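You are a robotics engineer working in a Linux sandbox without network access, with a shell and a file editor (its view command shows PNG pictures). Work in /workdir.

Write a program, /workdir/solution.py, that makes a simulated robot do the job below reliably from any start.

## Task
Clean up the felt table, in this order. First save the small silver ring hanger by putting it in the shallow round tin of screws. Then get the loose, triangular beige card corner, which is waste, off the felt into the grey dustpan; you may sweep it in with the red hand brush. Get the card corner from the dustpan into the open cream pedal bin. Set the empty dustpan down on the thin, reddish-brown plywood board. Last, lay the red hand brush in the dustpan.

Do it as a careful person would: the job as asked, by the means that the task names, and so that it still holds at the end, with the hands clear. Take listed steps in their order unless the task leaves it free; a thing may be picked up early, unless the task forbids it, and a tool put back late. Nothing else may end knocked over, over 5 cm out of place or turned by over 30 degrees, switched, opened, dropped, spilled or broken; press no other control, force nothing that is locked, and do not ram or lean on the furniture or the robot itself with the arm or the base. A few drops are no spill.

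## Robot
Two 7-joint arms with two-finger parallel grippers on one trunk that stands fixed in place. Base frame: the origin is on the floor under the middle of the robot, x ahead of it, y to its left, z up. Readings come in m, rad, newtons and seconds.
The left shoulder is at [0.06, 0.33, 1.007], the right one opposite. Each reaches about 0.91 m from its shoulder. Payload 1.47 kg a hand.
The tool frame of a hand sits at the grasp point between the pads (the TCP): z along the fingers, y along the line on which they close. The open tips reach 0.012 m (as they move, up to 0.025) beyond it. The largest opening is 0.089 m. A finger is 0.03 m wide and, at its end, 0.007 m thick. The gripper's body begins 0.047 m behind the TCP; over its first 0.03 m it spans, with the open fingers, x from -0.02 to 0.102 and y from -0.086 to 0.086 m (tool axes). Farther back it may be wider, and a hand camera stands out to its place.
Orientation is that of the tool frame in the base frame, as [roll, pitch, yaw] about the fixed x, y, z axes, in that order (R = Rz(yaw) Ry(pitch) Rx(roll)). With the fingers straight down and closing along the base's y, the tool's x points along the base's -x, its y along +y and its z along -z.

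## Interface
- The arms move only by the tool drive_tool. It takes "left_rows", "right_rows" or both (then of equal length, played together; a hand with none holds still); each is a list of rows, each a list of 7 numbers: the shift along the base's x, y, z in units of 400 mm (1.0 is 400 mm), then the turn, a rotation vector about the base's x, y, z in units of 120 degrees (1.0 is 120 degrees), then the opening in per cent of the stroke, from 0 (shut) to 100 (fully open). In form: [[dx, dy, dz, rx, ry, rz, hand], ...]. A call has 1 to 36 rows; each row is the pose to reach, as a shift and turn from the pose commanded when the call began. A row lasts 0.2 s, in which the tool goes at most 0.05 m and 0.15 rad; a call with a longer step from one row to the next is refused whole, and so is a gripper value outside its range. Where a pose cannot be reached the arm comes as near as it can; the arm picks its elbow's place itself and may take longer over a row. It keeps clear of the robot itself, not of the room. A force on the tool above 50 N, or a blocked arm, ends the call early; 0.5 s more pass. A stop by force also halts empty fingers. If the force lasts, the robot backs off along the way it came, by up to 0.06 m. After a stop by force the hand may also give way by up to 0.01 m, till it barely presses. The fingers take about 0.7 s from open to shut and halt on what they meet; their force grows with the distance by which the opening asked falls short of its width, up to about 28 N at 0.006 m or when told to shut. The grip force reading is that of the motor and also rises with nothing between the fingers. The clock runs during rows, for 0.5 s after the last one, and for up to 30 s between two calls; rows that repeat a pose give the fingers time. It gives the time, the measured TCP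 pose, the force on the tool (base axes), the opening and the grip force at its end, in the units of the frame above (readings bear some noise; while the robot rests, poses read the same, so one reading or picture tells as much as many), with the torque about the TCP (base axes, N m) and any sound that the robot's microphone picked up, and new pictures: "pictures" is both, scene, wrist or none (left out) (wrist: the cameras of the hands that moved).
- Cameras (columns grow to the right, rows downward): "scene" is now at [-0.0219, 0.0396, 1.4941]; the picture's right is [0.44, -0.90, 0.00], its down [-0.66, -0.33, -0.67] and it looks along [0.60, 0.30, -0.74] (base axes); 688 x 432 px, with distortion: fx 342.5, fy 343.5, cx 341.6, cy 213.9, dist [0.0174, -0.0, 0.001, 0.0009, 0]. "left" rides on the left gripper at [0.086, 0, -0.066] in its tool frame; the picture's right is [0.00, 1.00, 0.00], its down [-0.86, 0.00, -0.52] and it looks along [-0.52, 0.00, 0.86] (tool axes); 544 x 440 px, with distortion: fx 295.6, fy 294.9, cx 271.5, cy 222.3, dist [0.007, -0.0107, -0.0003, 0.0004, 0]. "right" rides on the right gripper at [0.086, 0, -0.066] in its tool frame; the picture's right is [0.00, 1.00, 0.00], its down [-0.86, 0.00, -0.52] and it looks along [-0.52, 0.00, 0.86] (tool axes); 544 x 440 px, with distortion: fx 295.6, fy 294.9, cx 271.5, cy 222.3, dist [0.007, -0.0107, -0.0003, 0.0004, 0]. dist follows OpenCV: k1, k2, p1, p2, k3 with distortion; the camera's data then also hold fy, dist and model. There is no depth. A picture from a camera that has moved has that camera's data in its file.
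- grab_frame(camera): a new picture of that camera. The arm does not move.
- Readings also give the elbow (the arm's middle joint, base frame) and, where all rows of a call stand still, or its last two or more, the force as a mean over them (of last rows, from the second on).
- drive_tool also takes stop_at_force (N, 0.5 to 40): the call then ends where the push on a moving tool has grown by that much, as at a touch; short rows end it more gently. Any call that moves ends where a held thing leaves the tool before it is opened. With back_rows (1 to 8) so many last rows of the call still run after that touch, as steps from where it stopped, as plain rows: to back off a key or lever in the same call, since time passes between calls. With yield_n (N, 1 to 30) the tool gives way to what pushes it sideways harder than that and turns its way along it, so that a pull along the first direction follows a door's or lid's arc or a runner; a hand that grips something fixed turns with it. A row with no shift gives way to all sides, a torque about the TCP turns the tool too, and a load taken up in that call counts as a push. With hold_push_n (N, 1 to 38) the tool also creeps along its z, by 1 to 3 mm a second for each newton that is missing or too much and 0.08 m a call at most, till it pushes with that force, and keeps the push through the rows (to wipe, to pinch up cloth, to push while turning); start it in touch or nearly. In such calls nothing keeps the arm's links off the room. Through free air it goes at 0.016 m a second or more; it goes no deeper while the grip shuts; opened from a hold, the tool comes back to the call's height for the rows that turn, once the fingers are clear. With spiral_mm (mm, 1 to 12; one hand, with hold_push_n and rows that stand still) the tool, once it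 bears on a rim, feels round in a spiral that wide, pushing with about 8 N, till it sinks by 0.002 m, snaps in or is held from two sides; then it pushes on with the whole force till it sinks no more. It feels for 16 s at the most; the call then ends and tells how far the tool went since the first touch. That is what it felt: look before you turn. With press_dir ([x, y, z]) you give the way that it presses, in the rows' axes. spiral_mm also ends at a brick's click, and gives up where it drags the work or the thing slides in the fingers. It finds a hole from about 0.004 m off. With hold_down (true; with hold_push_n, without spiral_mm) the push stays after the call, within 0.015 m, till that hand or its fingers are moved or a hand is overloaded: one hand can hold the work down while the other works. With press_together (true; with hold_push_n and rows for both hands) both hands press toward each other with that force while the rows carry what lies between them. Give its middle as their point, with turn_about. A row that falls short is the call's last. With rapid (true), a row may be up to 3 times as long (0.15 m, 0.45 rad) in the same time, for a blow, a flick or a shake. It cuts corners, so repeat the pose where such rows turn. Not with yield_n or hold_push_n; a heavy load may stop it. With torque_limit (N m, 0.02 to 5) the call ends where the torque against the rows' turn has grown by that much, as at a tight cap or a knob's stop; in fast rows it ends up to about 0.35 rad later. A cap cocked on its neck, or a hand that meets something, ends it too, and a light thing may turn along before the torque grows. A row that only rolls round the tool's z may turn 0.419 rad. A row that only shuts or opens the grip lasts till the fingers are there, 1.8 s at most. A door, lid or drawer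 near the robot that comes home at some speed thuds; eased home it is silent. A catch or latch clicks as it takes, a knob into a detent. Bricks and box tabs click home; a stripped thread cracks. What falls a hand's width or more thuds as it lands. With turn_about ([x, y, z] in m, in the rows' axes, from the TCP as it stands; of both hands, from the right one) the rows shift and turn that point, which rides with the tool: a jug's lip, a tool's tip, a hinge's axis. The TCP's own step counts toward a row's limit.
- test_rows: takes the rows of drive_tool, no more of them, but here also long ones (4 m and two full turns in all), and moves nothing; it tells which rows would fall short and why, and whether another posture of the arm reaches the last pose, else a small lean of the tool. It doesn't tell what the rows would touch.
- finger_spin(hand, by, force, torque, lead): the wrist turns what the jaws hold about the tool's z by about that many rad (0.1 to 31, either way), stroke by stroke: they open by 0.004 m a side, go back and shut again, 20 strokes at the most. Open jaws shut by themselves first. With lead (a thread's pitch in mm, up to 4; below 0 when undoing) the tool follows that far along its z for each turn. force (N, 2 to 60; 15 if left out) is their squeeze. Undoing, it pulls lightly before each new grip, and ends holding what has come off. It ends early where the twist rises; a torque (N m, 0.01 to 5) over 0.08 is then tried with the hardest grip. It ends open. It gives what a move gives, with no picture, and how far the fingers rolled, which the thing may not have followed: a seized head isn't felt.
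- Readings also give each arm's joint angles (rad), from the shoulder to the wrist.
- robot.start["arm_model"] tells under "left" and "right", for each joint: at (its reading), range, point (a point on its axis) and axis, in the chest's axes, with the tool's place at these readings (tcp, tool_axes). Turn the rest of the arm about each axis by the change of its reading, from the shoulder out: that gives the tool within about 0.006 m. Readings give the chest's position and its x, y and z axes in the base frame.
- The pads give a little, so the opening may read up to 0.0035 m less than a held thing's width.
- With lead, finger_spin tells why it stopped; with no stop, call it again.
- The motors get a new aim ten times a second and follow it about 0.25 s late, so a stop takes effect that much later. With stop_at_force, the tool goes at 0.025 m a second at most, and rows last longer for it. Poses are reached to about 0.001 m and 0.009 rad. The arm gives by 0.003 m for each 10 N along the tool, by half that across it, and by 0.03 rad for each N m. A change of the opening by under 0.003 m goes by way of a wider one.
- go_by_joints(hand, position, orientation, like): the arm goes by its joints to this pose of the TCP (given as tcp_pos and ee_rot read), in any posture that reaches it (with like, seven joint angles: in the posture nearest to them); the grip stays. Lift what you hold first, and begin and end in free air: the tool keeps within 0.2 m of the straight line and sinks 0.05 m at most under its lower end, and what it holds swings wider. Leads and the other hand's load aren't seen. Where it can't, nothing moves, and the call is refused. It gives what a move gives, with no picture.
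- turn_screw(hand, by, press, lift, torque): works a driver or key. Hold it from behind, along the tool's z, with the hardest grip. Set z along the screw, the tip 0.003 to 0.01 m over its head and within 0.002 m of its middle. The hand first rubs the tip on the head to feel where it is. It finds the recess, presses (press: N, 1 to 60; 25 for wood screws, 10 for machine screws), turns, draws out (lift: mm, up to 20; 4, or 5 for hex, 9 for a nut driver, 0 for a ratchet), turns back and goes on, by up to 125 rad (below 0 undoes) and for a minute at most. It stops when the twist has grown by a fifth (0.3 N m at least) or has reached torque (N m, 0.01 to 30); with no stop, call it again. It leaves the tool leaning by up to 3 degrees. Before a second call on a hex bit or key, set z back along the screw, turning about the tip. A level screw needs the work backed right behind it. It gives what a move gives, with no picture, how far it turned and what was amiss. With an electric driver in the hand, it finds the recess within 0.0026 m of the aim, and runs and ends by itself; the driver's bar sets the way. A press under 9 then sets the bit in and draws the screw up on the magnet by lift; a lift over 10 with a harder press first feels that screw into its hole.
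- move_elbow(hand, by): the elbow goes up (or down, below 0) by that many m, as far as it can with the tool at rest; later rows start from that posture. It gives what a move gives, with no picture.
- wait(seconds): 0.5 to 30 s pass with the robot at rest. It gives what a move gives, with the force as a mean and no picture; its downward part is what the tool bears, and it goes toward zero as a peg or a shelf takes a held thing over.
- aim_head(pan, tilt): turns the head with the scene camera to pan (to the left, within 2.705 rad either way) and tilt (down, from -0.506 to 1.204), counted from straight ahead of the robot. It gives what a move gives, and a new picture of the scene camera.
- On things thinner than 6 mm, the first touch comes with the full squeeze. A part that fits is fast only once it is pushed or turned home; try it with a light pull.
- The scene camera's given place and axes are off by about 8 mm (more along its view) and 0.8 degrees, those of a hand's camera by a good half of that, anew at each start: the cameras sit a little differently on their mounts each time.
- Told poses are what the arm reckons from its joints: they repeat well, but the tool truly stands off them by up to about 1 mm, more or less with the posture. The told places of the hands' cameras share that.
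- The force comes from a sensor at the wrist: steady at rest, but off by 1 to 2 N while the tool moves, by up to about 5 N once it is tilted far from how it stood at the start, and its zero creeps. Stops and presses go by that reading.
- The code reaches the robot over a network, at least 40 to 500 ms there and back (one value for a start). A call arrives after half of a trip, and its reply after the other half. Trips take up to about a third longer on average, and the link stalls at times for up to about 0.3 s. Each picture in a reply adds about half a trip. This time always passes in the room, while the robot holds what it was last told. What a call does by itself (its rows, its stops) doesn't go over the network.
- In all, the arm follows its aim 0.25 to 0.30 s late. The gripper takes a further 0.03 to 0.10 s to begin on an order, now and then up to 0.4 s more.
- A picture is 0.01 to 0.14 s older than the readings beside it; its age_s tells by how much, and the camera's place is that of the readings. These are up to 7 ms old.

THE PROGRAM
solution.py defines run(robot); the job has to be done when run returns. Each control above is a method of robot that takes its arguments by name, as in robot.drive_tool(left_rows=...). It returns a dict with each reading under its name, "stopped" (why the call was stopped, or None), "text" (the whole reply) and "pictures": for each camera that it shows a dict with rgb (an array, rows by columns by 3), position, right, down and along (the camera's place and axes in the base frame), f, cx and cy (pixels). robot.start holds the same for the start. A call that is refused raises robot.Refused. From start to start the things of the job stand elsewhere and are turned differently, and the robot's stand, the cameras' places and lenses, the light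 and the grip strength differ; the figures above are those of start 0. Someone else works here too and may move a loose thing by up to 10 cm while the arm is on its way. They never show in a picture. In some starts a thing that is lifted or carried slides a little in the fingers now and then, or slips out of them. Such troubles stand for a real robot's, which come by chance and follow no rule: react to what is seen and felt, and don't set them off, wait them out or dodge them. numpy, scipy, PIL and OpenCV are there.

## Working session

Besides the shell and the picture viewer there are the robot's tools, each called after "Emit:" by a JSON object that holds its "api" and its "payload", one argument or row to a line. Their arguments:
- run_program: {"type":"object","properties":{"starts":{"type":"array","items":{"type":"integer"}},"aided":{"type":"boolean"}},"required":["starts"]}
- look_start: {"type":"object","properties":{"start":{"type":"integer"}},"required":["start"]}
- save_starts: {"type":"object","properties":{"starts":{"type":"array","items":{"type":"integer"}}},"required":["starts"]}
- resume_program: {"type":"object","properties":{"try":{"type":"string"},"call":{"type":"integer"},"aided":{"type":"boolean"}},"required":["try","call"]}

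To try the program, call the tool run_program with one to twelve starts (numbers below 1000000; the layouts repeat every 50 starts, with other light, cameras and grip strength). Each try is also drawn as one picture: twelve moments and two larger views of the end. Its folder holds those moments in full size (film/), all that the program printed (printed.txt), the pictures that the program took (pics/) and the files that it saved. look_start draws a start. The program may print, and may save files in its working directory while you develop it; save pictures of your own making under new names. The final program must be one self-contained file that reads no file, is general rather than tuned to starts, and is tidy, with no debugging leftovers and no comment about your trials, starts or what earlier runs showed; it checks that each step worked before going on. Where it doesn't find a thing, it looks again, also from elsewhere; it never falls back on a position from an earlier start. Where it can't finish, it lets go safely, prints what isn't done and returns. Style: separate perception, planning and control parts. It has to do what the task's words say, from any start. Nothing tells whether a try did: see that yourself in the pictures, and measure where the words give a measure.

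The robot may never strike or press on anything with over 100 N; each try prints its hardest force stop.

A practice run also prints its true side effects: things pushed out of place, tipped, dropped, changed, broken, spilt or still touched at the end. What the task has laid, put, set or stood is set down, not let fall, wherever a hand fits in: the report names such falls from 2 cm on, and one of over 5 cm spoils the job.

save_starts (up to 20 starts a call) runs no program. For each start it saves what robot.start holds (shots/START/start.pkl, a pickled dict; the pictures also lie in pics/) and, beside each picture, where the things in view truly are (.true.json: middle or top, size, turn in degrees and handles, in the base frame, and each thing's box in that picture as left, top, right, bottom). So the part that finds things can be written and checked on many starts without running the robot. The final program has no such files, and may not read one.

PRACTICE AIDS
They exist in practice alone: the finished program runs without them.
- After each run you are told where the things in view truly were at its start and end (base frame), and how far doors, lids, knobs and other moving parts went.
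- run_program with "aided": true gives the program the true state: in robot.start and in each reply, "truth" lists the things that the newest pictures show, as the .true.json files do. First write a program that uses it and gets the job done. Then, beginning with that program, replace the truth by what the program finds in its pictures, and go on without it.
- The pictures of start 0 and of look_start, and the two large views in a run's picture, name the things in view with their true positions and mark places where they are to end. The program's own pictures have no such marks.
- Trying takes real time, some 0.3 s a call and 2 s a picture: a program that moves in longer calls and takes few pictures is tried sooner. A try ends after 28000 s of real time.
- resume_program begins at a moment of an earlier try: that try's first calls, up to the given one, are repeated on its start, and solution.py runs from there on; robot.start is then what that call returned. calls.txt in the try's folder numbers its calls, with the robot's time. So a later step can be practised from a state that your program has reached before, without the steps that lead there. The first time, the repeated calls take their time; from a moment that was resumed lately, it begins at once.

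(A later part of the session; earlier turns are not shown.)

Emit:
{"api": "run_program", "payload": {
  "starts": [75,84,85,86,87,88,89,125],
  "aided": true
}}

```text
start 75: the program ran to its end; ended at 264 s after 157 calls; force stops 0; side effects: none; picture: runs/030_start75/film.png
truly, at the start (base frame, m): picture hanger middle [0.489, 0.28, 0.807], turned 0.0 degrees; screw tin middle [0.546, -0.163, 0.807], turned 5.0 degrees; card corner middle [0.278, -0.228, 0.813], turned 7.0 degrees; dustpan middle [0.37, 0.188, 0.832], turned -90.0 degrees; pedal bin middle [0.283, 0.531, 0.972], turned 91.0 degrees; plywood backing board middle [0.7, 0.25, 0.802], turned -90.0 degrees; hand brush middle [0.682, 0.583, 0.839], turned 137.0 degrees; pedal bin lid middle [0.135, 0.529, 1.274], turned to 94.0 degrees (shut 0.0, open 94.0)
truly, at the end (base frame, m): screw tin middle [0.546, -0.163, 0.807], turned 5.0 degrees; dustpan middle [0.699, 0.253, 0.836], turned 90.0 degrees; pedal bin middle [0.283, 0.531, 0.972], turned 91.0 degrees; plywood backing board middle [0.7, 0.25, 0.802], turned -90.0 degrees; hand brush middle [0.715, 0.27, 0.846], turned 135.0 degrees; pedal bin lid middle [0.135, 0.529, 1.274], turned to 94.0 degrees (shut 0.0, open 94.0); pedal middle [0.433, 0.533, 0.839], turned to -0.0 degrees (shut 0.0, open 6.0)
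truly, parts that move: pedal bin lid turns from 0 (shut) to 94 (open) degrees: 94 at the start, 94 to 94 on the way, 94 at the end; pedal turns from 0 (shut) to 6 (open) degrees: -0 at the start, -0 to -0 on the way, -0 at the end; stapler base turns from 170 (shut) to 0 (open) degrees: 0.2 at the start, 0.2 to 0.2 on the way, 0.2 at the end; stapler handle turns from 0 (shut) to 8 (open) degrees: -0 at the start, -0 to -0 on the way, -0 at the end
The table is cleaned up.

start 84: the program ran to its end; ended at 274 s after 175 calls; force stops 0; side effects: none; picture: runs/030_start84/film.png
truly, at the start (base frame, m): picture hanger middle [0.489, 0.23, 0.807], turned 0.0 degrees; screw tin middle [0.568, -0.129, 0.807], turned -1.0 degrees; card corner middle [0.271, -0.335, 0.813], turned -100.0 degrees; dustpan middle [0.37, 0.138, 0.832], turned -90.0 degrees; pedal bin middle [0.33, 0.537, 0.972], turned -100.0 degrees; plywood backing board middle [0.768, 0.22, 0.802], turned -11.0 degrees; hand brush middle [0.748, 0.519, 0.839], turned -6.0 degrees; pedal bin lid middle [0.476, 0.51, 1.274], turned to 94.0 degrees (shut 0.0, open 94.0)
truly, at the end (base frame, m): picture hanger middle [0.572, -0.128, 0.811], turned -63.0 degrees; screw tin middle [0.568, -0.129, 0.807], turned -1.0 degrees; dustpan middle [0.763, 0.218, 0.836], turned 170.0 degrees; pedal bin middle [0.33, 0.537, 0.972], turned -100.0 degrees; plywood backing board middle [0.768, 0.22, 0.802], turned -11.0 degrees; hand brush middle [0.722, 0.274, 0.847], turned -85.0 degrees; pedal bin lid middle [0.476, 0.51, 1.274], turned to 94.0 degrees (shut 0.0, open 94.0); pedal middle [0.182, 0.564, 0.839], turned to -0.0 degrees (shut 0.0, open 6.0)
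truly, parts that move: pedal bin lid turns from 0 (shut) to 94 (open) degrees: 94 at the start, 94 to 94 on the way, 94 at the end; pedal turns from 0 (shut) to 6 (open) degrees: -0 at the start, -0 to -0 on the way, -0 at the end; stapler handle turns from 0 (shut) to 8 (open) degrees: -0 at the start, -0 to -0 on the way, -0 at the end; stapler base turns from 170 (shut) to 0 (open) degrees: 0.2 at the start, 0.2 to 0.2 on the way, 0.2 at the end
Trying again: something has moved.
The table is cleaned up.

start 85: the program ran to its end; ended at 214 s after 132 calls; force stops 0; side effects: none; picture: runs/030_start85/film.png
truly, at the start (base frame, m): picture hanger middle [0.489, 0.38, 0.807], turned 0.0 degrees; screw tin middle [0.562, 0.139, 0.807], turned 17.0 degrees; card corner middle [0.434, -0.118, 0.813], turned -95.0 degrees; dustpan middle [0.37, 0.288, 0.832], turned -90.0 degrees; pedal bin middle [0.387, 0.656, 0.972], turned 31.0 degrees; plywood backing board middle [0.872, 0.393, 0.802], turned -2.0 degrees; hand brush middle [0.87, 0.688, 0.839], turned -68.0 degrees
truly, at the end (base frame, m): picture hanger middle [0.564, 0.144, 0.811], turned -30.0 degrees; screw tin middle [0.562, 0.139, 0.807], turned 17.0 degrees; dustpan middle [0.871, 0.393, 0.836], turned 179.0 degrees; pedal bin middle [0.387, 0.656, 0.972], turned 31.0 degrees; plywood backing board middle [0.872, 0.393, 0.802], turned -2.0 degrees; hand brush middle [0.771, 0.369, 0.826], turned 62.0 degrees; pedal bin lid middle [0.311, 0.783, 1.274], turned to 94.0 degrees (shut 0.0, open 94.0)
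truly, parts that move: pedal turns from 0 (shut) to 6 (open) degrees: -0 at the start, -0 to -0 on the way, -0 at the end; stapler base turns from 170 (shut) to 0 (open) degrees: 0.2 at the start, 0.2 to 0.2 on the way, 0.2 at the end; stapler handle turns from 0 (shut) to 8 (open) degrees: -0 at the start, -0 to -0 on the way, -0 at the end; pedal bin lid turns from 0 (shut) to 94 (open) degrees: 94 at the start, 94 to 94 on the way, 94 at the end
relay brush direct 4.3 None 0s
The table is cleaned up.

start 86: the program ran to its end; ended at 290 s after 166 calls; force stops 0; side effects: none; picture: runs/030_start86/film.png
truly, at the start (base frame, m): picture hanger middle [0.489, 0.28, 0.807], turned 0.0 degrees; screw tin middle [0.528, -0.104, 0.807], turned 122.0 degrees; card corner middle [0.281, -0.294, 0.813], turned -170.0 degrees; dustpan middle [0.37, 0.188, 0.832], turned -90.0 degrees; pedal bin middle [0.337, 0.59, 0.972], turned 8.0 degrees; plywood backing board middle [0.7, 0.25, 0.802], turned -90.0 degrees; hand brush middle [0.705, 0.605, 0.839], turned -2.0 degrees
truly, at the end (base frame, m): picture hanger middle [0.53, -0.102, 0.811], turned -25.0 degrees; screw tin middle [0.528, -0.104, 0.807], turned 122.0 degrees; dustpan middle [0.698, 0.248, 0.836], turned 90.0 degrees; pedal bin middle [0.337, 0.59, 0.972], turned 8.0 degrees; plywood backing board middle [0.7, 0.25, 0.802], turned -90.0 degrees; hand brush middle [0.681, 0.265, 0.846], turned 45.0 degrees; pedal bin lid middle [0.316, 0.736, 1.274], turned to 94.0 degrees (shut 0.0, open 94.0)
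truly, parts that move: pedal turns from 0 (shut) to 6 (open) degrees: -0 at the start, -0 to -0 on the way, -0 at the end; stapler base turns from 170 (shut) to 0 (open) degrees: 0.2 at the start, 0.2 to 0.2 on the way, 0.2 at the end; stapler handle turns from 0 (shut) to 8 (open) degrees: -0 at the start, -0 to -0 on the way, -0 at the end; pedal bin lid turns from 0 (shut) to 94 (open) degrees: 94 at the start, 94 to 94 on the way, 94 at the end
Trying again: the way down is not free.
The table is cleaned up.

start 87: the program ran to its end; ended at 208 s after 127 calls; force stops 0; side effects: none; picture: runs/030_start87/film.png
truly, at the start (base frame, m): picture hanger middle [0.539, 0.43, 0.807], turned 0.0 degrees; screw tin middle [0.528, 0.02, 0.807], turned -25.0 degrees; card corner middle [0.283, 0.077, 0.813], turned 21.0 degrees; dustpan middle [0.42, 0.338, 0.832], turned -90.0 degrees; pedal bin middle [0.331, 0.695, 0.972], turned 94.0 degrees; plywood backing board middle [0.819, 0.429, 0.802], turned 170.0 degrees; hand brush middle [0.71, 0.747, 0.839], turned 18.0 degrees
truly, at the end (base frame, m): picture hanger middle [0.53, 0.023, 0.811], turned -76.0 degrees; screw tin middle [0.528, 0.02, 0.807], turned -25.0 degrees; dustpan middle [0.818, 0.429, 0.836], turned 172.0 degrees; pedal bin middle [0.331, 0.695, 0.972], turned 94.0 degrees; plywood backing board middle [0.819, 0.429, 0.802], turned 171.0 degrees; hand brush middle [0.761, 0.391, 0.847], turned 66.0 degrees; pedal bin lid middle [0.183, 0.685, 1.274], turned to 94.0 degrees (shut 0.0, open 94.0)
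truly, parts that move: stapler base turns from 170 (shut) to 0 (open) degrees: 0.2 at the start, 0.2 to 0.2 on the way, 0.2 at the end; pedal turns from 0 (shut) to 6 (open) degrees: -0 at the start, -0 to -0 on the way, -0 at the end; stapler handle turns from 0 (shut) to 8 (open) degrees: -0 at the start, -0 to -0 on the way, -0 at the end; pedal bin lid turns from 0 (shut) to 94 (open) degrees: 94 at the start, 94 to 94 on the way, 94 at the end
The table is cleaned up.

start 88: the program ran to its end; ended at 219 s after 142 calls; force stops 0; side effects: none; picture: runs/030_start88/film.png
truly, at the start (base frame, m): picture hanger middle [0.539, 0.33, 0.807], turned 0.0 degrees; screw tin middle [0.553, -0.041, 0.807], turned -136.0 degrees; card corner middle [0.27, -0.239, 0.813], turned 93.0 degrees; dustpan middle [0.42, 0.238, 0.832], turned -90.0 degrees; pedal bin middle [0.426, 0.592, 0.972], turned 62.0 degrees; plywood backing board middle [0.75, 0.3, 0.802], turned -90.0 degrees; hand brush middle [0.969, 0.616, 0.839], turned 180.0 degrees; pedal bin lid middle [0.295, 0.661, 1.274], turned to 94.0 degrees (shut 0.0, open 94.0)
truly, at the end (base frame, m): picture hanger middle [0.553, -0.033, 0.811], turned -23.0 degrees; screw tin middle [0.553, -0.041, 0.807], turned -136.0 degrees; dustpan middle [0.75, 0.297, 0.836], turned 89.0 degrees; pedal bin middle [0.426, 0.592, 0.972], turned 62.0 degrees; plywood backing board middle [0.75, 0.3, 0.802], turned -90.0 degrees; hand brush middle [0.781, 0.316, 0.846], turned 132.0 degrees; pedal middle [0.559, 0.522, 0.839], turned to -0.0 degrees (shut 0.0, open 6.0)
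truly, parts that move: pedal bin lid turns from 0 (shut) to 94 (open) degrees: 94 at the start, 94 to 94 on the way, 94 at the end; pedal turns from 0 (shut) to 6 (open) degrees: -0 at the start, -0 to -0 on the way, -0 at the end; stapler base turns from 170 (shut) to 0 (open) degrees: 0.2 at the start, 0.2 to 0.2 on the way, 0.2 at the end; stapler handle turns from 0 (shut) to 8 (open) degrees: -0 at the start, -0 to -0 on the way, -0 at the end
Trying again: the way down is not free.
The table is cleaned up.

start 89: the program ran to its end; ended at 277 s after 160 calls; force stops 0; side effects: none; picture: runs/030_start89/film.png
truly, at the start (base frame, m): picture hanger middle [0.489, 0.23, 0.807], turned 0.0 degrees; screw tin middle [0.511, -0.162, 0.807], turned 19.0 degrees; card corner middle [0.372, -0.32, 0.813], turned -83.0 degrees; dustpan middle [0.37, 0.138, 0.832], turned -90.0 degrees; pedal bin middle [0.327, 0.518, 0.972], turned -86.0 degrees; plywood backing board middle [0.735, 0.238, 0.802], turned 178.0 degrees; hand brush middle [0.768, 0.466, 0.839], turned -11.0 degrees; pedal bin lid middle [0.475, 0.528, 1.274], turned to 94.0 degrees (shut 0.0, open 94.0)
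truly, at the end (base frame, m): picture hanger middle [0.515, -0.156, 0.811], turned -55.0 degrees; screw tin middle [0.511, -0.162, 0.807], turned 19.0 degrees; dustpan middle [0.734, 0.233, 0.836], turned 177.0 degrees; pedal bin middle [0.327, 0.518, 0.972], turned -86.0 degrees; plywood backing board middle [0.735, 0.238, 0.802], turned 178.0 degrees; hand brush middle [0.682, 0.187, 0.847], turned 72.0 degrees; pedal bin lid middle [0.475, 0.528, 1.274], turned to 94.0 degrees (shut 0.0, open 94.0); pedal middle [0.177, 0.508, 0.839], turned to -0.0 degrees (shut 0.0, open 6.0)
truly, parts that move: pedal bin lid turns from 0 (shut) to 94 (open) degrees: 94 at the start, 94 to 94 on the way, 94 at the end; pedal turns from 0 (shut) to 6 (open) degrees: -0 at the start, -0 to -0 on the way, -0 at the end; stapler base turns from 170 (shut) to 0 (open) degrees: 0.2 at the start, 0.2 to 0.2 on the way, 0.2 at the end; stapler handle turns from 0 (shut) to 8 (open) degrees: -0 at the start, -0 to -0 on the way, -0 at the end
Trying again: the way down is not free.
The table is cleaned up.

start 125: the program ran to its end; ended at 282 s after 178 calls; force stops 0; side effects: none; picture: runs/030_start125/film.png
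truly, at the start (base frame, m): picture hanger middle [0.489, 0.28, 0.807], turned 0.0 degrees; screw tin middle [0.546, -0.163, 0.807], turned 5.0 degrees; card corner middle [0.278, -0.228, 0.813], turned 7.0 degrees; dustpan middle [0.37, 0.188, 0.832], turned -90.0 degrees; pedal bin middle [0.283, 0.531, 0.972], turned 91.0 degrees; plywood backing board middle [0.7, 0.25, 0.802], turned -90.0 degrees; hand brush middle [0.682, 0.583, 0.839], turned 137.0 degrees; pedal bin lid middle [0.135, 0.529, 1.274], turned to 94.0 degrees (shut 0.0, open 94.0)
truly, at the end (base frame, m): screw tin middle [0.546, -0.163, 0.807], turned 5.0 degrees; dustpan middle [0.701, 0.249, 0.836], turned 90.0 degrees; pedal bin middle [0.283, 0.531, 0.972], turned 91.0 degrees; plywood backing board middle [0.7, 0.25, 0.802], turned -90.0 degrees; hand brush middle [0.718, 0.267, 0.846], turned 134.0 degrees; pedal bin lid middle [0.135, 0.529, 1.274], turned to 94.0 degrees (shut 0.0, open 94.0); pedal middle [0.433, 0.533, 0.839], turned to -0.0 degrees (shut 0.0, open 6.0)
truly, parts that move: pedal bin lid turns from 0 (shut) to 94 (open) degrees: 94 at the start, 94 to 94 on the way, 94 at the end; pedal turns from 0 (shut) to 6 (open) degrees: -0 at the start, -0 to -0 on the way, -0 at the end; stapler handle turns from 0 (shut) to 8 (open) degrees: -0 at the start, -0 to -0 on the way, -0 at the end; stapler base turns from 170 (shut) to 0 (open) degrees: 0.2 at the start, 0.2 to 0.2 on the way, 0.2 at the end
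Trying again: the brush slipped out of the fingers.
Trying again: the brush slipped out of the fingers.
The table is cleaned up.
```

```bash
cd /workdir; cat dev/verdict.py; python3 dev/verdict.py 030; grep -n "route\|dq" runs/030_start75/log.txt runs/030_start125/log.txt | cut -c1-220 | head -30
```

```text
"verdict.py RUN: last true places, each relative to its target (from the aided log)"
import sys,glob,pickle,numpy as np
N={'picture hanger':'hanger','screw tin':'tin','card corner':'card','dustpan':'dustpan','pedal bin':'bin','plywood backing board':'board','hand brush':'brush'}
for run in sys.argv[1:]:
  for d in sorted(glob.glob('/workdir/runs/%s*'%run)):
    T={};F={};fmax=0
    with open(d+'/replies.pkl','rb') as f:
        for _ in range(5000):
            try: c,a,r=pickle.load(f)
            except EOFError: break
            for t in (r or {}).get('truth') or []:
                if t['name'] in N: T[N[t['name']]]=t;F.setdefault(N[t['name']],t)
    def rel(a,b):
        if a not in T: return '?'
        v=np.array(T[a]['centre'])-T[b]['centre'];y=np.radians(T[b]['yaw']);c,s=np.cos(y),np.sin(y)
        return '%s(%.0f %.0f z%.0f y%.0f t%.0f)'%(a[:4],1000*(c*v[0]+s*v[1]),1000*(c*v[1]-s*v[0]),1000*(T[a]['centre'][2]-.8),(T[a]['yaw']-T[b]['yaw']+180)%360-180,T[a]['tilt'])
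    mv=['%s moved %.0f'%(n,1000*x) for n in('tin','bin','board') for x in [np.linalg.norm(np.array(T[n]['centre'])-F[n]['centre'])] if x>.002]
    print(d[14:],rel('hanger','tin'),rel('card','bin'),rel('dustpan','board'),rel('brush','dustpan'),*mv)
030_start125 hang(9 2 z13 y5 t50) card(21 -38 z37 y-78 t0) dust(1 1 z36 y-180 t0) brus(18 -17 z46 y44 t0)
030_start75 hang(7 4 z13 y11 t50) card(35 -25 z37 y-73 t0) dust(-3 -1 z36 y-180 t0) brus(17 -16 z46 y45 t1)
030_start84 hang(4 1 z11 y-62 t2) card(-6 2 z37 y59 t0) dust(-5 -3 z36 y-179 t0) brus(50 -48 z47 y105 t1)
030_start85 hang(3 4 z11 y-47 t2) card(34 -5 z37 y-31 t0) dust(-1 -0 z36 y-179 t0) brus(100 26 z26 y-117 t80)
030_start86 hang(1 -3 z11 y-147 t2) card(18 -45 z37 y-95 t0) dust(2 -2 z36 y-180 t0) brus(17 17 z46 y-45 t0)
030_start87 hang(1 4 z11 y-51 t2) card(-8 -33 z37 y34 t0) dust(1 0 z36 y1 t0) brus(51 46 z47 y-106 t1)
030_start88 hang(-6 -6 z11 y113 t4) card(-58 1 z37 y84 t0) dust(3 -0 z36 y179 t0) brus(20 -31 z46 y43 t1)
030_start89 hang(6 4 z11 y-74 t2) card(-9 -11 z37 y100 t0) dust(1 5 z36 y-1 t0) brus(50 49 z47 y-105 t0)
runs/030_start75/log.txt:55:  route 2 0.03 [0.049 0.065] 0.1s
runs/030_start75/log.txt:66:  route 3 0.03 [0.08  0.077] 0.2s
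runs/030_start75/log.txt:69:  route 2 0.03 [0.039 0.077] 0.1s
runs/030_start75/log.txt:71:  route 3 0.03 [0.08  0.077] 0.3s
runs/030_start75/log.txt:73:  route 3 0.03 [0.08  0.077] 0.2s
runs/030_start75/log.txt:76:  route 2 0.03 [0.08  0.077] 0.0s
runs/030_start75/log.txt:88:  route 2 0.03 [0.042 0.068] 0.1s
runs/030_start75/log.txt:123:  route 3 0.03 [0.068 0.036] 0.3s
runs/030_start75/log.txt:144:  route 2 0.03 [0.039 0.061] 0.1s
runs/030_start75/log.txt:157:  route 2 0.03 [0.062 0.038] 0.3s
runs/030_start75/log.txt:184:  route None 0.03 [0.04  0.043] 5.3s
runs/030_start75/log.txt:185:  route None 0.015 [0.04  0.043] 5.8s
runs/030_start75/log.txt:186:  route 4 0.0075 [0.04  0.043] 2.8s
runs/030_start75/log.txt:191:127  218.0 go_by l p[0.286 0.07  0.919] w0.0604 g0 F[-0.6  0.5  0.5] dq[-0.29  0.    0.29  0.   -0.    0.    0.01] 
runs/030_start75/log.txt:192:  route 3 0.0075 [0.02  0.043] 2.2s
runs/030_start125/log.txt:65:  route 2 0.03 [0.08  0.077] 0.2s
runs/030_start125/log.txt:67:  route 3 0.03 [0.08  0.077] 0.2s
runs/030_start125/log.txt:70:  route 2 0.03 [0.08  0.077] 0.1s
runs/030_start125/log.txt:82:  route 2 0.03 [0.041 0.067] 0.2s
runs/030_start125/log.txt:119:  route 3 0.03 [0.067 0.037] 0.3s
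runs/030_start125/log.txt:139:  route 2 0.03 [0.039 0.062] 0.1s
runs/030_start125/log.txt:152:  route 3 0.03 [0.063 0.038] 0.2s
runs/030_start125/log.txt:180:  route None 0.03 [0.038 0.043] 5.0s
runs/030_start125/log.txt:181:  route None 0.015 [0.038 0.043] 6.7s
runs/030_start125/log.txt:182:  route 3 0.0075 [0.038 0.043] 3.1s
```

View /workdir/runs/030_start75/film.png

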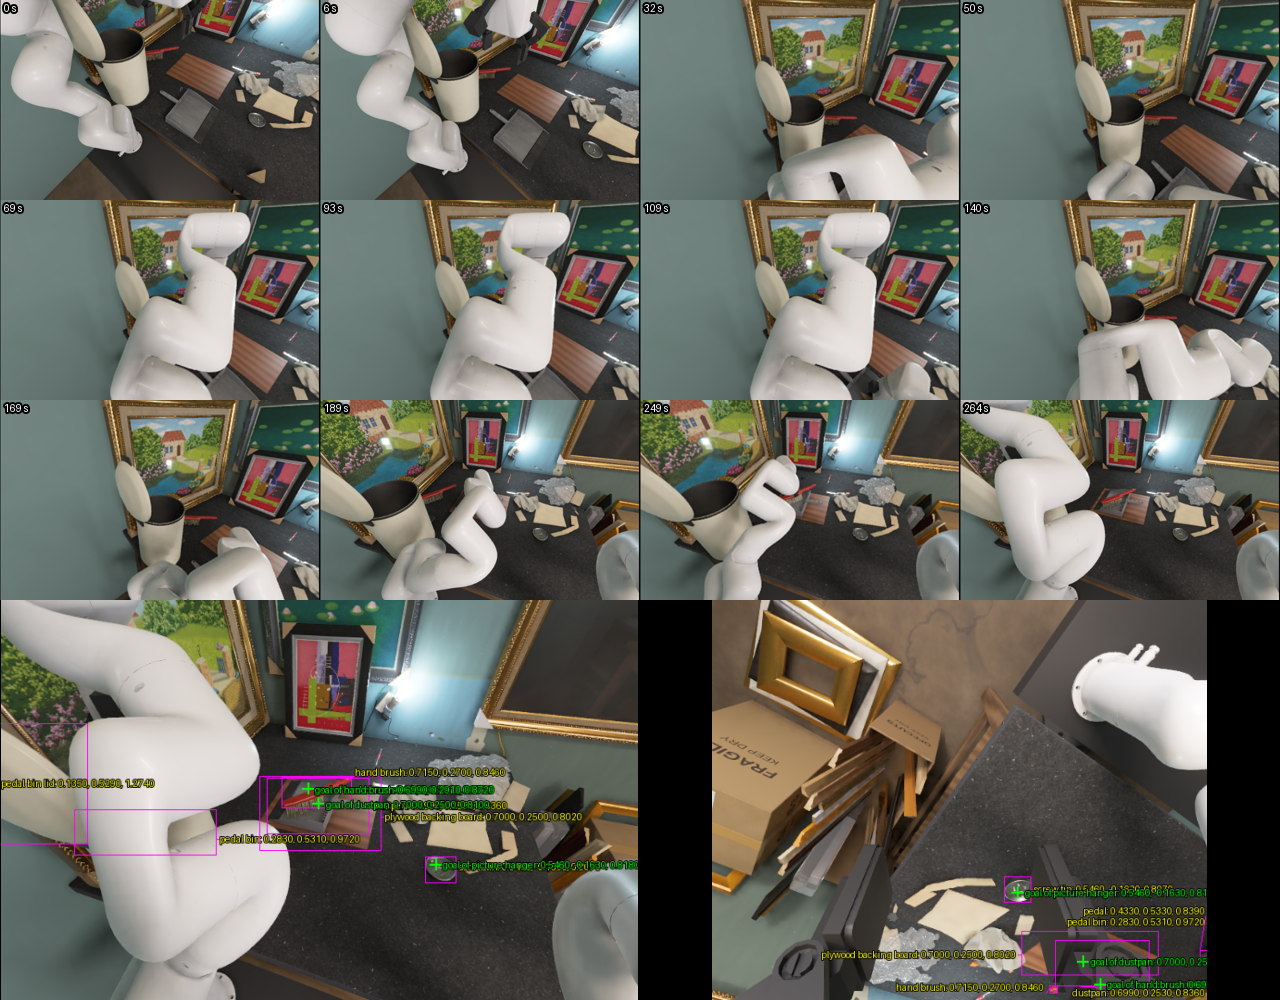

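Emit:
{"api": "run_program", "payload": {
  "starts": [101,102,103,104,105,106,107,108,109,110,111,112],
  "aided": true
}}

```text
start 101: the program ran to its end; ended at 204 s after 134 calls; force stops 0; side effects: none; picture: runs/031_start101/film.png
truly, at the start (base frame, m): picture hanger middle [0.489, 0.38, 0.807], turned 0.0 degrees; screw tin middle [0.467, 0.003, 0.807], turned -64.0 degrees; card corner middle [0.43, -0.116, 0.813], turned -42.0 degrees; dustpan middle [0.37, 0.288, 0.832], turned -90.0 degrees; pedal bin middle [0.332, 0.667, 0.972], turned -108.0 degrees; plywood backing board middle [0.7, 0.35, 0.802], turned -90.0 degrees; hand brush middle [0.822, 0.647, 0.839], turned -7.0 degrees
truly, at the end (base frame, m): screw tin middle [0.467, 0.003, 0.807], turned -64.0 degrees; dustpan middle [0.698, 0.346, 0.836], turned 90.0 degrees; pedal bin middle [0.332, 0.667, 0.972], turned -108.0 degrees; plywood backing board middle [0.7, 0.35, 0.802], turned -90.0 degrees; hand brush middle [0.684, 0.362, 0.846], turned 46.0 degrees; pedal bin lid middle [0.472, 0.62, 1.274], turned to 94.0 degrees (shut 0.0, open 94.0)
truly, parts that move: stapler base turns from 170 (shut) to 0 (open) degrees: 0.2 at the start, 0.2 to 0.2 on the way, 0.2 at the end; pedal bin lid turns from 0 (shut) to 94 (open) degrees: 94 at the start, 94 to 94 on the way, 94 at the end; stapler handle turns from 0 (shut) to 8 (open) degrees: -0 at the start, -0 to -0 on the way, -0 at the end; pedal turns from 0 (shut) to 6 (open) degrees: -0 at the start, -0 to -0 on the way, -0 at the end
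The table is cleaned up.

start 102: the program ran to its end; ended at 210 s after 136 calls; force stops 0; side effects: none; picture: runs/031_start102/film.png
truly, at the start (base frame, m): picture hanger middle [0.489, 0.28, 0.807], turned 0.0 degrees; screw tin middle [0.471, -0.146, 0.807], turned 110.0 degrees; card corner middle [0.402, -0.036, 0.813], turned -11.0 degrees; dustpan middle [0.37, 0.187, 0.832], turned -90.0 degrees; pedal bin middle [0.34, 0.51, 0.972], turned 0.0 degrees; plywood backing board middle [0.744, 0.359, 0.802], turned 106.0 degrees; hand brush middle [0.807, 0.664, 0.839], turned -167.0 degrees; pedal bin lid middle [0.34, 0.658, 1.274], turned to 94.0 degrees (shut 0.0, open 94.0)
truly, at the end (base frame, m): picture hanger middle [0.472, -0.144, 0.811], turned -49.0 degrees; screw tin middle [0.471, -0.146, 0.807], turned 110.0 degrees; dustpan middle [0.745, 0.354, 0.836], turned 105.0 degrees; pedal bin middle [0.34, 0.51, 0.972], turned 0.0 degrees; plywood backing board middle [0.744, 0.359, 0.802], turned 106.0 degrees; hand brush middle [0.771, 0.396, 0.846], turned 165.0 degrees
truly, parts that move: pedal bin lid turns from 0 (shut) to 94 (open) degrees: 94 at the start, 94 to 94 on the way, 94 at the end; pedal turns from 0 (shut) to 6 (open) degrees: -0 at the start, -0 to -0 on the way, -0 at the end; stapler handle turns from 0 (shut) to 8 (open) degrees: -0 at the start, -0 to -0 on the way, -0 at the end; stapler base turns from 170 (shut) to 0 (open) degrees: 0.1 at the start, 0.1 to 0.1 on the way, 0.1 at the end
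The table is cleaned up.

start 103: the program ran to its end; ended at 229 s after 149 calls; force stops 0; side effects: none; picture: runs/031_start103/film.png
truly, at the start (base frame, m): picture hanger middle [0.489, 0.38, 0.807], turned 0.0 degrees; screw tin middle [0.533, 0.0, 0.807], turned 172.0 degrees; card corner middle [0.412, 0.019, 0.813], turned 85.0 degrees; dustpan middle [0.37, 0.288, 0.832], turned -90.0 degrees; pedal bin middle [0.325, 0.646, 0.972], turned -97.0 degrees; plywood backing board middle [0.857, 0.391, 0.802], turned 0.0 degrees; hand brush middle [0.901, 0.652, 0.839], turned -162.0 degrees
truly, at the end (base frame, m): picture hanger middle [0.535, 0.003, 0.813], turned -38.0 degrees; screw tin middle [0.533, 0.0, 0.807], turned 172.0 degrees; dustpan middle [0.859, 0.391, 0.836], turned -179.0 degrees; pedal bin middle [0.325, 0.646, 0.972], turned -97.0 degrees; plywood backing board middle [0.857, 0.391, 0.802], turned 0.0 degrees; hand brush middle [0.843, 0.409, 0.846], turned -135.0 degrees; pedal bin lid middle [0.472, 0.627, 1.274], turned to 94.0 degrees (shut 0.0, open 94.0); pedal middle [0.176, 0.665, 0.839], turned to -0.0 degrees (shut 0.0, open 6.0)
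truly, parts that move: stapler base turns from 170 (shut) to 0 (open) degrees: 0.2 at the start, 0.2 to 0.2 on the way, 0.2 at the end; stapler handle turns from 0 (shut) to 8 (open) degrees: -0 at the start, -0 to -0 on the way, -0 at the end; pedal bin lid turns from 0 (shut) to 94 (open) degrees: 94 at the start, 94 to 94 on the way, 94 at the end; pedal turns from 0 (shut) to 6 (open) degrees: -0 at the start, -0 to -0 on the way, -0 at the end
The table is cleaned up.

start 104: the program ran to its end; ended at 235 s after 152 calls; force stops 0; side effects: none; picture: runs/031_start104/film.png
truly, at the start (base frame, m): picture hanger middle [0.489, 0.28, 0.807], turned 0.0 degrees; screw tin middle [0.564, -0.029, 0.807], turned -84.0 degrees; card corner middle [0.364, -0.362, 0.813], turned -99.0 degrees; dustpan middle [0.37, 0.188, 0.832], turned -90.0 degrees; pedal bin middle [0.35, 0.583, 0.972], turned -102.0 degrees; plywood backing board middle [0.775, 0.266, 0.802], turned -6.0 degrees; hand brush middle [0.69, 0.554, 0.839], turned -10.0 degrees; pedal bin lid middle [0.495, 0.554, 1.274], turned to 94.0 degrees (shut 0.0, open 94.0)
truly, at the end (base frame, m): picture hanger middle [0.568, -0.028, 0.812], turned -62.0 degrees; screw tin middle [0.564, -0.029, 0.807], turned -84.0 degrees; dustpan middle [0.775, 0.266, 0.836], turned 174.0 degrees; pedal bin middle [0.35, 0.583, 0.972], turned -101.0 degrees; plywood backing board middle [0.775, 0.266, 0.802], turned -6.0 degrees; hand brush middle [0.754, 0.28, 0.846], turned -140.0 degrees; pedal bin lid middle [0.495, 0.554, 1.274], turned to 94.0 degrees (shut 0.0, open 94.0); pedal middle [0.203, 0.613, 0.839], turned to -0.0 degrees (shut 0.0, open 6.0)
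truly, parts that move: pedal bin lid turns from 0 (shut) to 94 (open) degrees: 94 at the start, 94 to 94 on the way, 94 at the end; stapler base turns from 170 (shut) to 0 (open) degrees: 0.2 at the start, 0.2 to 0.2 on the way, 0.2 at the end; stapler handle turns from 0 (shut) to 8 (open) degrees: -0 at the start, -0 to -0 on the way, -0 at the end; pedal turns from 0 (shut) to 6 (open) degrees: -0 at the start, -0 to -0 on the way, -0 at the end
The table is cleaned up.

start 105: the program ran to its end; ended at 265 s after 144 calls; force stops 0; side effects: none; picture: runs/031_start105/film.png
truly, at the start (base frame, m): picture hanger middle [0.489, 0.28, 0.807], turned 0.0 degrees; screw tin middle [0.557, -0.078, 0.807], turned -140.0 degrees; card corner middle [0.268, -0.184, 0.813], turned -147.0 degrees; dustpan middle [0.37, 0.188, 0.832], turned -90.0 degrees; pedal bin middle [0.323, 0.579, 0.973], turned -172.0 degrees; plywood backing board middle [0.7, 0.25, 0.802], turned -90.0 degrees; hand brush middle [0.58, 0.583, 0.839], turned 117.0 degrees; pedal bin lid middle [0.343, 0.43, 1.274], turned to 94.0 degrees (shut 0.0, open 94.0)
truly, at the end (base frame, m): picture hanger middle [0.564, -0.08, 0.813], turned -60.0 degrees; screw tin middle [0.557, -0.078, 0.807], turned -140.0 degrees; dustpan middle [0.7, 0.246, 0.836], turned 89.0 degrees; pedal bin middle [0.323, 0.579, 0.973], turned -172.0 degrees; plywood backing board middle [0.7, 0.25, 0.802], turned -90.0 degrees; hand brush middle [0.687, 0.266, 0.846], turned 45.0 degrees; pedal bin lid middle [0.343, 0.43, 1.274], turned to 94.0 degrees (shut 0.0, open 94.0)
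truly, parts that move: pedal bin lid turns from 0 (shut) to 94 (open) degrees: 94 at the start, 94 to 94 on the way, 94 at the end; stapler base turns from 170 (shut) to 0 (open) degrees: 0.2 at the start, 0.2 to 0.2 on the way, 0.2 at the end; stapler handle turns from 0 (shut) to 8 (open) degrees: -0 at the start, -0 to -0 on the way, -0 at the end; pedal turns from 0 (shut) to 6 (open) degrees: -0 at the start, -0 to -0 on the way, -0 at the end
Trying again: the way down is not free.
The table is cleaned up.

start 106: the program ran to its end; ended at 230 s after 148 calls; force stops 0; side effects: none; picture: runs/031_start106/film.png
truly, at the start (base frame, m): picture hanger middle [0.489, 0.28, 0.807], turned 0.0 degrees; screw tin middle [0.472, -0.054, 0.807], turned -36.0 degrees; card corner middle [0.351, -0.064, 0.813], turned 1.0 degrees; dustpan middle [0.37, 0.188, 0.832], turned -90.0 degrees; pedal bin middle [0.312, 0.54, 0.972], turned -114.0 degrees; plywood backing board middle [0.7, 0.25, 0.802], turned -90.0 degrees; hand brush middle [0.602, 0.584, 0.839], turned -57.0 degrees; pedal bin lid middle [0.447, 0.48, 1.274], turned to 94.0 degrees (shut 0.0, open 94.0)
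truly, at the end (base frame, m): picture hanger middle [0.474, -0.054, 0.811], turned -78.0 degrees; screw tin middle [0.472, -0.054, 0.807], turned -36.0 degrees; dustpan middle [0.695, 0.248, 0.836], turned 91.0 degrees; pedal bin middle [0.312, 0.54, 0.972], turned -114.0 degrees; plywood backing board middle [0.7, 0.25, 0.802], turned -90.0 degrees; hand brush middle [0.714, 0.266, 0.846], turned 135.0 degrees; pedal bin lid middle [0.447, 0.48, 1.274], turned to 94.0 degrees (shut 0.0, open 94.0)
truly, parts that move: pedal bin lid turns from 0 (shut) to 94 (open) degrees: 94 at the start, 94 to 94 on the way, 94 at the end; stapler base turns from 170 (shut) to 0 (open) degrees: 0.2 at the start, 0.2 to 0.2 on the way, 0.2 at the end; stapler handle turns from 0 (shut) to 8 (open) degrees: -0 at the start, -0 to -0 on the way, -0 at the end; pedal turns from 0 (shut) to 6 (open) degrees: -0 at the start, -0 to -0 on the way, -0 at the end
The table is cleaned up.

start 107: the program ran to its end; ended at 235 s after 146 calls; force stops 0; side effects: none; picture: runs/031_start107/film.png
truly, at the start (base frame, m): picture hanger middle [0.489, 0.33, 0.807], turned 0.0 degrees; screw tin middle [0.543, -0.078, 0.807], turned -164.0 degrees; card corner middle [0.328, -0.113, 0.813], turned 40.0 degrees; dustpan middle [0.37, 0.238, 0.832], turned -90.0 degrees; pedal bin middle [0.351, 0.614, 0.972], turned 168.0 degrees; plywood backing board middle [0.733, 0.279, 0.802], turned -174.0 degrees; hand brush middle [0.688, 0.638, 0.839], turned -42.0 degrees; pedal bin lid middle [0.32, 0.469, 1.274], turned to 94.0 degrees (shut 0.0, open 94.0)
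truly, at the end (base frame, m): picture hanger middle [0.547, -0.083, 0.813], turned -65.0 degrees; screw tin middle [0.543, -0.078, 0.807], turned -164.0 degrees; dustpan middle [0.73, 0.277, 0.836], turned -173.0 degrees; pedal bin middle [0.351, 0.614, 0.972], turned 168.0 degrees; plywood backing board middle [0.733, 0.279, 0.802], turned -174.0 degrees; hand brush middle [0.708, 0.253, 0.846], turned 142.0 degrees; pedal bin lid middle [0.32, 0.469, 1.274], turned to 94.0 degrees (shut 0.0, open 94.0)
truly, parts that move: pedal bin lid turns from 0 (shut) to 94 (open) degrees: 94 at the start, 94 to 94 on the way, 94 at the end; stapler base turns from 170 (shut) to 0 (open) degrees: 0.2 at the start, 0.2 to 0.2 on the way, 0.2 at the end; stapler handle turns from 0 (shut) to 8 (open) degrees: -0 at the start, -0 to -0 on the way, -0 at the end; pedal turns from 0 (shut) to 6 (open) degrees: -0 at the start, -0 to -0 on the way, -0 at the end
Trying again: something has moved.
The table is cleaned up.

start 108: the program ran to its end; ended at 241 s after 145 calls; force stops 0; side effects: none; picture: runs/031_start108/film.png
truly, at the start (base frame, m): picture hanger middle [0.539, 0.23, 0.807], turned 0.0 degrees; screw tin middle [0.52, -0.109, 0.807], turned -123.0 degrees; card corner middle [0.389, -0.264, 0.813], turned -59.0 degrees; dustpan middle [0.42, 0.138, 0.832], turned -90.0 degrees; pedal bin middle [0.363, 0.488, 0.972], turned -97.0 degrees; plywood backing board middle [0.825, 0.294, 0.802], turned 112.0 degrees; hand brush middle [0.689, 0.647, 0.839], turned 3.0 degrees; pedal bin lid middle [0.51, 0.469, 1.274], turned to 94.0 degrees (shut 0.0, open 94.0)
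truly, at the end (base frame, m): picture hanger middle [0.539, 0.23, 0.807], turned 0.0 degrees; screw tin middle [0.52, -0.109, 0.807], turned -123.0 degrees; card corner middle [0.389, -0.264, 0.813], turned -59.0 degrees; dustpan middle [0.513, 0.164, 0.832], turned -92.0 degrees; pedal bin middle [0.363, 0.488, 0.972], turned -97.0 degrees; plywood backing board middle [0.825, 0.294, 0.802], turned 112.0 degrees; hand brush middle [0.689, 0.647, 0.839], turned 3.0 degrees; pedal bin lid middle [0.51, 0.469, 1.274], turned to 94.0 degrees (shut 0.0, open 94.0); cardboard strip middle [0.72, -0.093, 0.801], turned -90.0 degrees; pedal middle [0.214, 0.507, 0.839], turned to -0.0 degrees (shut 0.0, open 6.0)
truly, parts that move: pedal bin lid turns from 0 (shut) to 94 (open) degrees: 94 at the start, 94 to 94 on the way, 94 at the end; pedal turns from 0 (shut) to 6 (open) degrees: -0 at the start, -0 to -0 on the way, -0 at the end; stapler base turns from 170 (shut) to 0 (open) degrees: 0.2 at the start, 0.2 to 0.2 on the way, 0.2 at the end; stapler handle turns from 0 (shut) to 8 (open) degrees: -0 at the start, -0 to -0 on the way, -0 at the end; cardboard flap turns from 150 (shut) to 0 (open) degrees: -0 at the start, -0 to -0 on the way, -0 at the end
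Trying again: the fingers did not get hold of the hanger.
Trying again: the hanger is not where it was.
Stopping: the hanger is not to be found.
Not done: put the hanger in the screw tin.
Not done: get the card corner into the dustpan.
Not done: get the card corner from the dustpan into the bin.
Not done: set the dustpan down on the board.
Not done: lay the brush in the dustpan.

start 109: the program ran to its end; ended at 372 s after 218 calls; force stops 1, the hardest at 50 N; side effects: none; picture: runs/031_start109/film.png
truly, at the start (base frame, m): picture hanger middle [0.544, -0.572, 0.807], turned -45.0 degrees; screw tin middle [0.308, -0.901, 0.807], turned 70.0 degrees; card corner middle [0.221, -0.78, 0.813], turned 97.0 degrees; dustpan middle [0.394, -0.553, 0.832], turned -135.0 degrees; pedal bin middle [0.569, -0.251, 0.972], turned 144.0 degrees; plywood backing board middle [0.728, -0.799, 0.802], turned 130.0 degrees; pedal bin lid middle [0.482, -0.37, 1.274], turned to 94.0 degrees (shut 0.0, open 94.0)
truly, at the end (base frame, m): picture hanger middle [0.315, -0.908, 0.813], turned -96.0 degrees; screw tin middle [0.308, -0.901, 0.807], turned 70.0 degrees; dustpan middle [0.727, -0.793, 0.836], turned 130.0 degrees; pedal bin middle [0.569, -0.251, 0.972], turned 144.0 degrees; plywood backing board middle [0.728, -0.799, 0.802], turned 130.0 degrees; hand brush middle [0.703, -0.708, 0.847], turned -110.0 degrees; pedal bin lid middle [0.482, -0.37, 1.274], turned to 94.0 degrees (shut 0.0, open 94.0)
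truly, parts that move: pedal bin lid turns from 0 (shut) to 94 (open) degrees: 94 at the start, 94 to 94 on the way, 94 at the end; stapler base turns from 170 (shut) to 0 (open) degrees: 0.2 at the start, 0.2 to 0.2 on the way, 0.2 at the end; stapler handle turns from 0 (shut) to 8 (open) degrees: -0 at the start, -0 to -0 on the way, -0 at the end; pedal turns from 0 (shut) to 6 (open) degrees: -0 at the start, -0 to -0 on the way, -0 at the end
Trying again: the dustpan slipped out of the fingers.
Trying again: something has moved.
Trying again: the dustpan is not where it was.
The table is cleaned up.

start 110: the program ran to its end; ended at 263 s after 168 calls; force stops 0; side effects: none; picture: runs/031_start110/film.png
truly, at the start (base frame, m): picture hanger middle [0.489, 0.28, 0.807], turned 0.0 degrees; screw tin middle [0.443, -0.178, 0.807], turned 177.0 degrees; card corner middle [0.229, -0.114, 0.813], turned 127.0 degrees; dustpan middle [0.37, 0.188, 0.832], turned -90.0 degrees; pedal bin middle [0.336, 0.566, 0.972], turned 161.0 degrees; plywood backing board middle [0.7, 0.25, 0.802], turned -90.0 degrees; hand brush middle [0.887, 0.589, 0.839], turned -111.0 degrees; pedal bin lid middle [0.288, 0.426, 1.274], turned to 94.0 degrees (shut 0.0, open 94.0)
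truly, at the end (base frame, m): picture hanger middle [0.444, -0.176, 0.813], turned -38.0 degrees; screw tin middle [0.443, -0.178, 0.807], turned 177.0 degrees; dustpan middle [0.696, 0.25, 0.836], turned 91.0 degrees; pedal bin middle [0.336, 0.566, 0.972], turned 161.0 degrees; plywood backing board middle [0.7, 0.25, 0.802], turned -90.0 degrees; hand brush middle [0.733, 0.309, 0.842], turned 120.0 degrees; pedal bin lid middle [0.288, 0.426, 1.274], turned to 94.0 degrees (shut 0.0, open 94.0)
truly, parts that move: pedal bin lid turns from 0 (shut) to 94 (open) degrees: 94 at the start, 94 to 94 on the way, 94 at the end; stapler base turns from 170 (shut) to 0 (open) degrees: 0.2 at the start, 0.2 to 0.2 on the way, 0.2 at the end; stapler handle turns from 0 (shut) to 8 (open) degrees: -0 at the start, -0 to -0 on the way, -0 at the end; pedal turns from 0 (shut) to 6 (open) degrees: -0 at the start, -0 to -0 on the way, -0 at the end
Trying again: the way down is not free.
The table is cleaned up.

start 111: the program ran to its end; ended at 208 s after 133 calls; force stops 0; side effects: none; picture: runs/031_start111/film.png
truly, at the start (base frame, m): picture hanger middle [0.489, 0.33, 0.807], turned 0.0 degrees; screw tin middle [0.536, -0.042, 0.807], turned -56.0 degrees; card corner middle [0.304, -0.009, 0.813], turned 136.0 degrees; dustpan middle [0.37, 0.238, 0.832], turned -90.0 degrees; pedal bin middle [0.364, 0.638, 0.972], turned -9.0 degrees; plywood backing board middle [0.7, 0.3, 0.802], turned -90.0 degrees; hand brush middle [0.781, 0.62, 0.839], turned -34.0 degrees
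truly, at the end (base frame, m): picture hanger middle [0.541, -0.043, 0.813], turned -61.0 degrees; screw tin middle [0.536, -0.042, 0.807], turned -56.0 degrees; dustpan middle [0.699, 0.3, 0.836], turned 90.0 degrees; pedal bin middle [0.364, 0.638, 0.972], turned -9.0 degrees; plywood backing board middle [0.7, 0.3, 0.802], turned -90.0 degrees; hand brush middle [0.687, 0.343, 0.847], turned 47.0 degrees; pedal bin lid middle [0.387, 0.784, 1.274], turned to 94.0 degrees (shut 0.0, open 94.0); pedal middle [0.341, 0.49, 0.839], turned to -0.0 degrees (shut 0.0, open 6.0)
truly, parts that move: pedal turns from 0 (shut) to 6 (open) degrees: -0 at the start, -0 to -0 on the way, -0 at the end; stapler base turns from 170 (shut) to 0 (open) degrees: 0.2 at the start, 0.2 to 0.2 on the way, 0.2 at the end; stapler handle turns from 0 (shut) to 8 (open) degrees: -0 at the start, -0 to -0 on the way, -0 at the end; pedal bin lid turns from 0 (shut) to 94 (open) degrees: 94 at the start, 94 to 94 on the way, 94 at the end
The table is cleaned up.

start 112: the program ran to its end; ended at 264 s after 147 calls; force stops 0; side effects: none; picture: runs/031_start112/film.png
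truly, at the start (base frame, m): picture hanger middle [0.489, 0.33, 0.807], turned 0.0 degrees; screw tin middle [0.549, -0.031, 0.807], turned -49.0 degrees; card corner middle [0.367, -0.136, 0.813], turned 28.0 degrees; dustpan middle [0.37, 0.238, 0.832], turned -90.0 degrees; pedal bin middle [0.321, 0.584, 0.972], turned -73.0 degrees; plywood backing board middle [0.7, 0.3, 0.802], turned -90.0 degrees; hand brush middle [0.719, 0.613, 0.839], turned 2.0 degrees
truly, at the end (base frame, m): picture hanger middle [0.551, -0.027, 0.813], turned -24.0 degrees; screw tin middle [0.549, -0.031, 0.807], turned -49.0 degrees; dustpan middle [0.701, 0.299, 0.836], turned 89.0 degrees; pedal bin middle [0.321, 0.584, 0.972], turned -73.0 degrees; plywood backing board middle [0.7, 0.3, 0.802], turned -90.0 degrees; hand brush middle [0.685, 0.316, 0.846], turned 45.0 degrees; pedal bin lid middle [0.462, 0.628, 1.274], turned to 94.0 degrees (shut 0.0, open 94.0); pedal middle [0.178, 0.539, 0.839], turned to -0.0 degrees (shut 0.0, open 6.0)
truly, parts that move: stapler base turns from 170 (shut) to 0 (open) degrees: 0.2 at the start, 0.2 to 0.2 on the way, 0.2 at the end; pedal turns from 0 (shut) to 6 (open) degrees: -0 at the start, -0 to -0 on the way, -0 at the end; pedal bin lid turns from 0 (shut) to 94 (open) degrees: 94 at the start, 94 to 94 on the way, 94 at the end; stapler handle turns from 0 (shut) to 8 (open) degrees: -0 at the start, -0 to -0 on the way, -0 at the end
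Trying again: something has moved.
Trying again: the brush slipped out of the fingers.
Trying again: something has moved.
The table is cleaned up.
```

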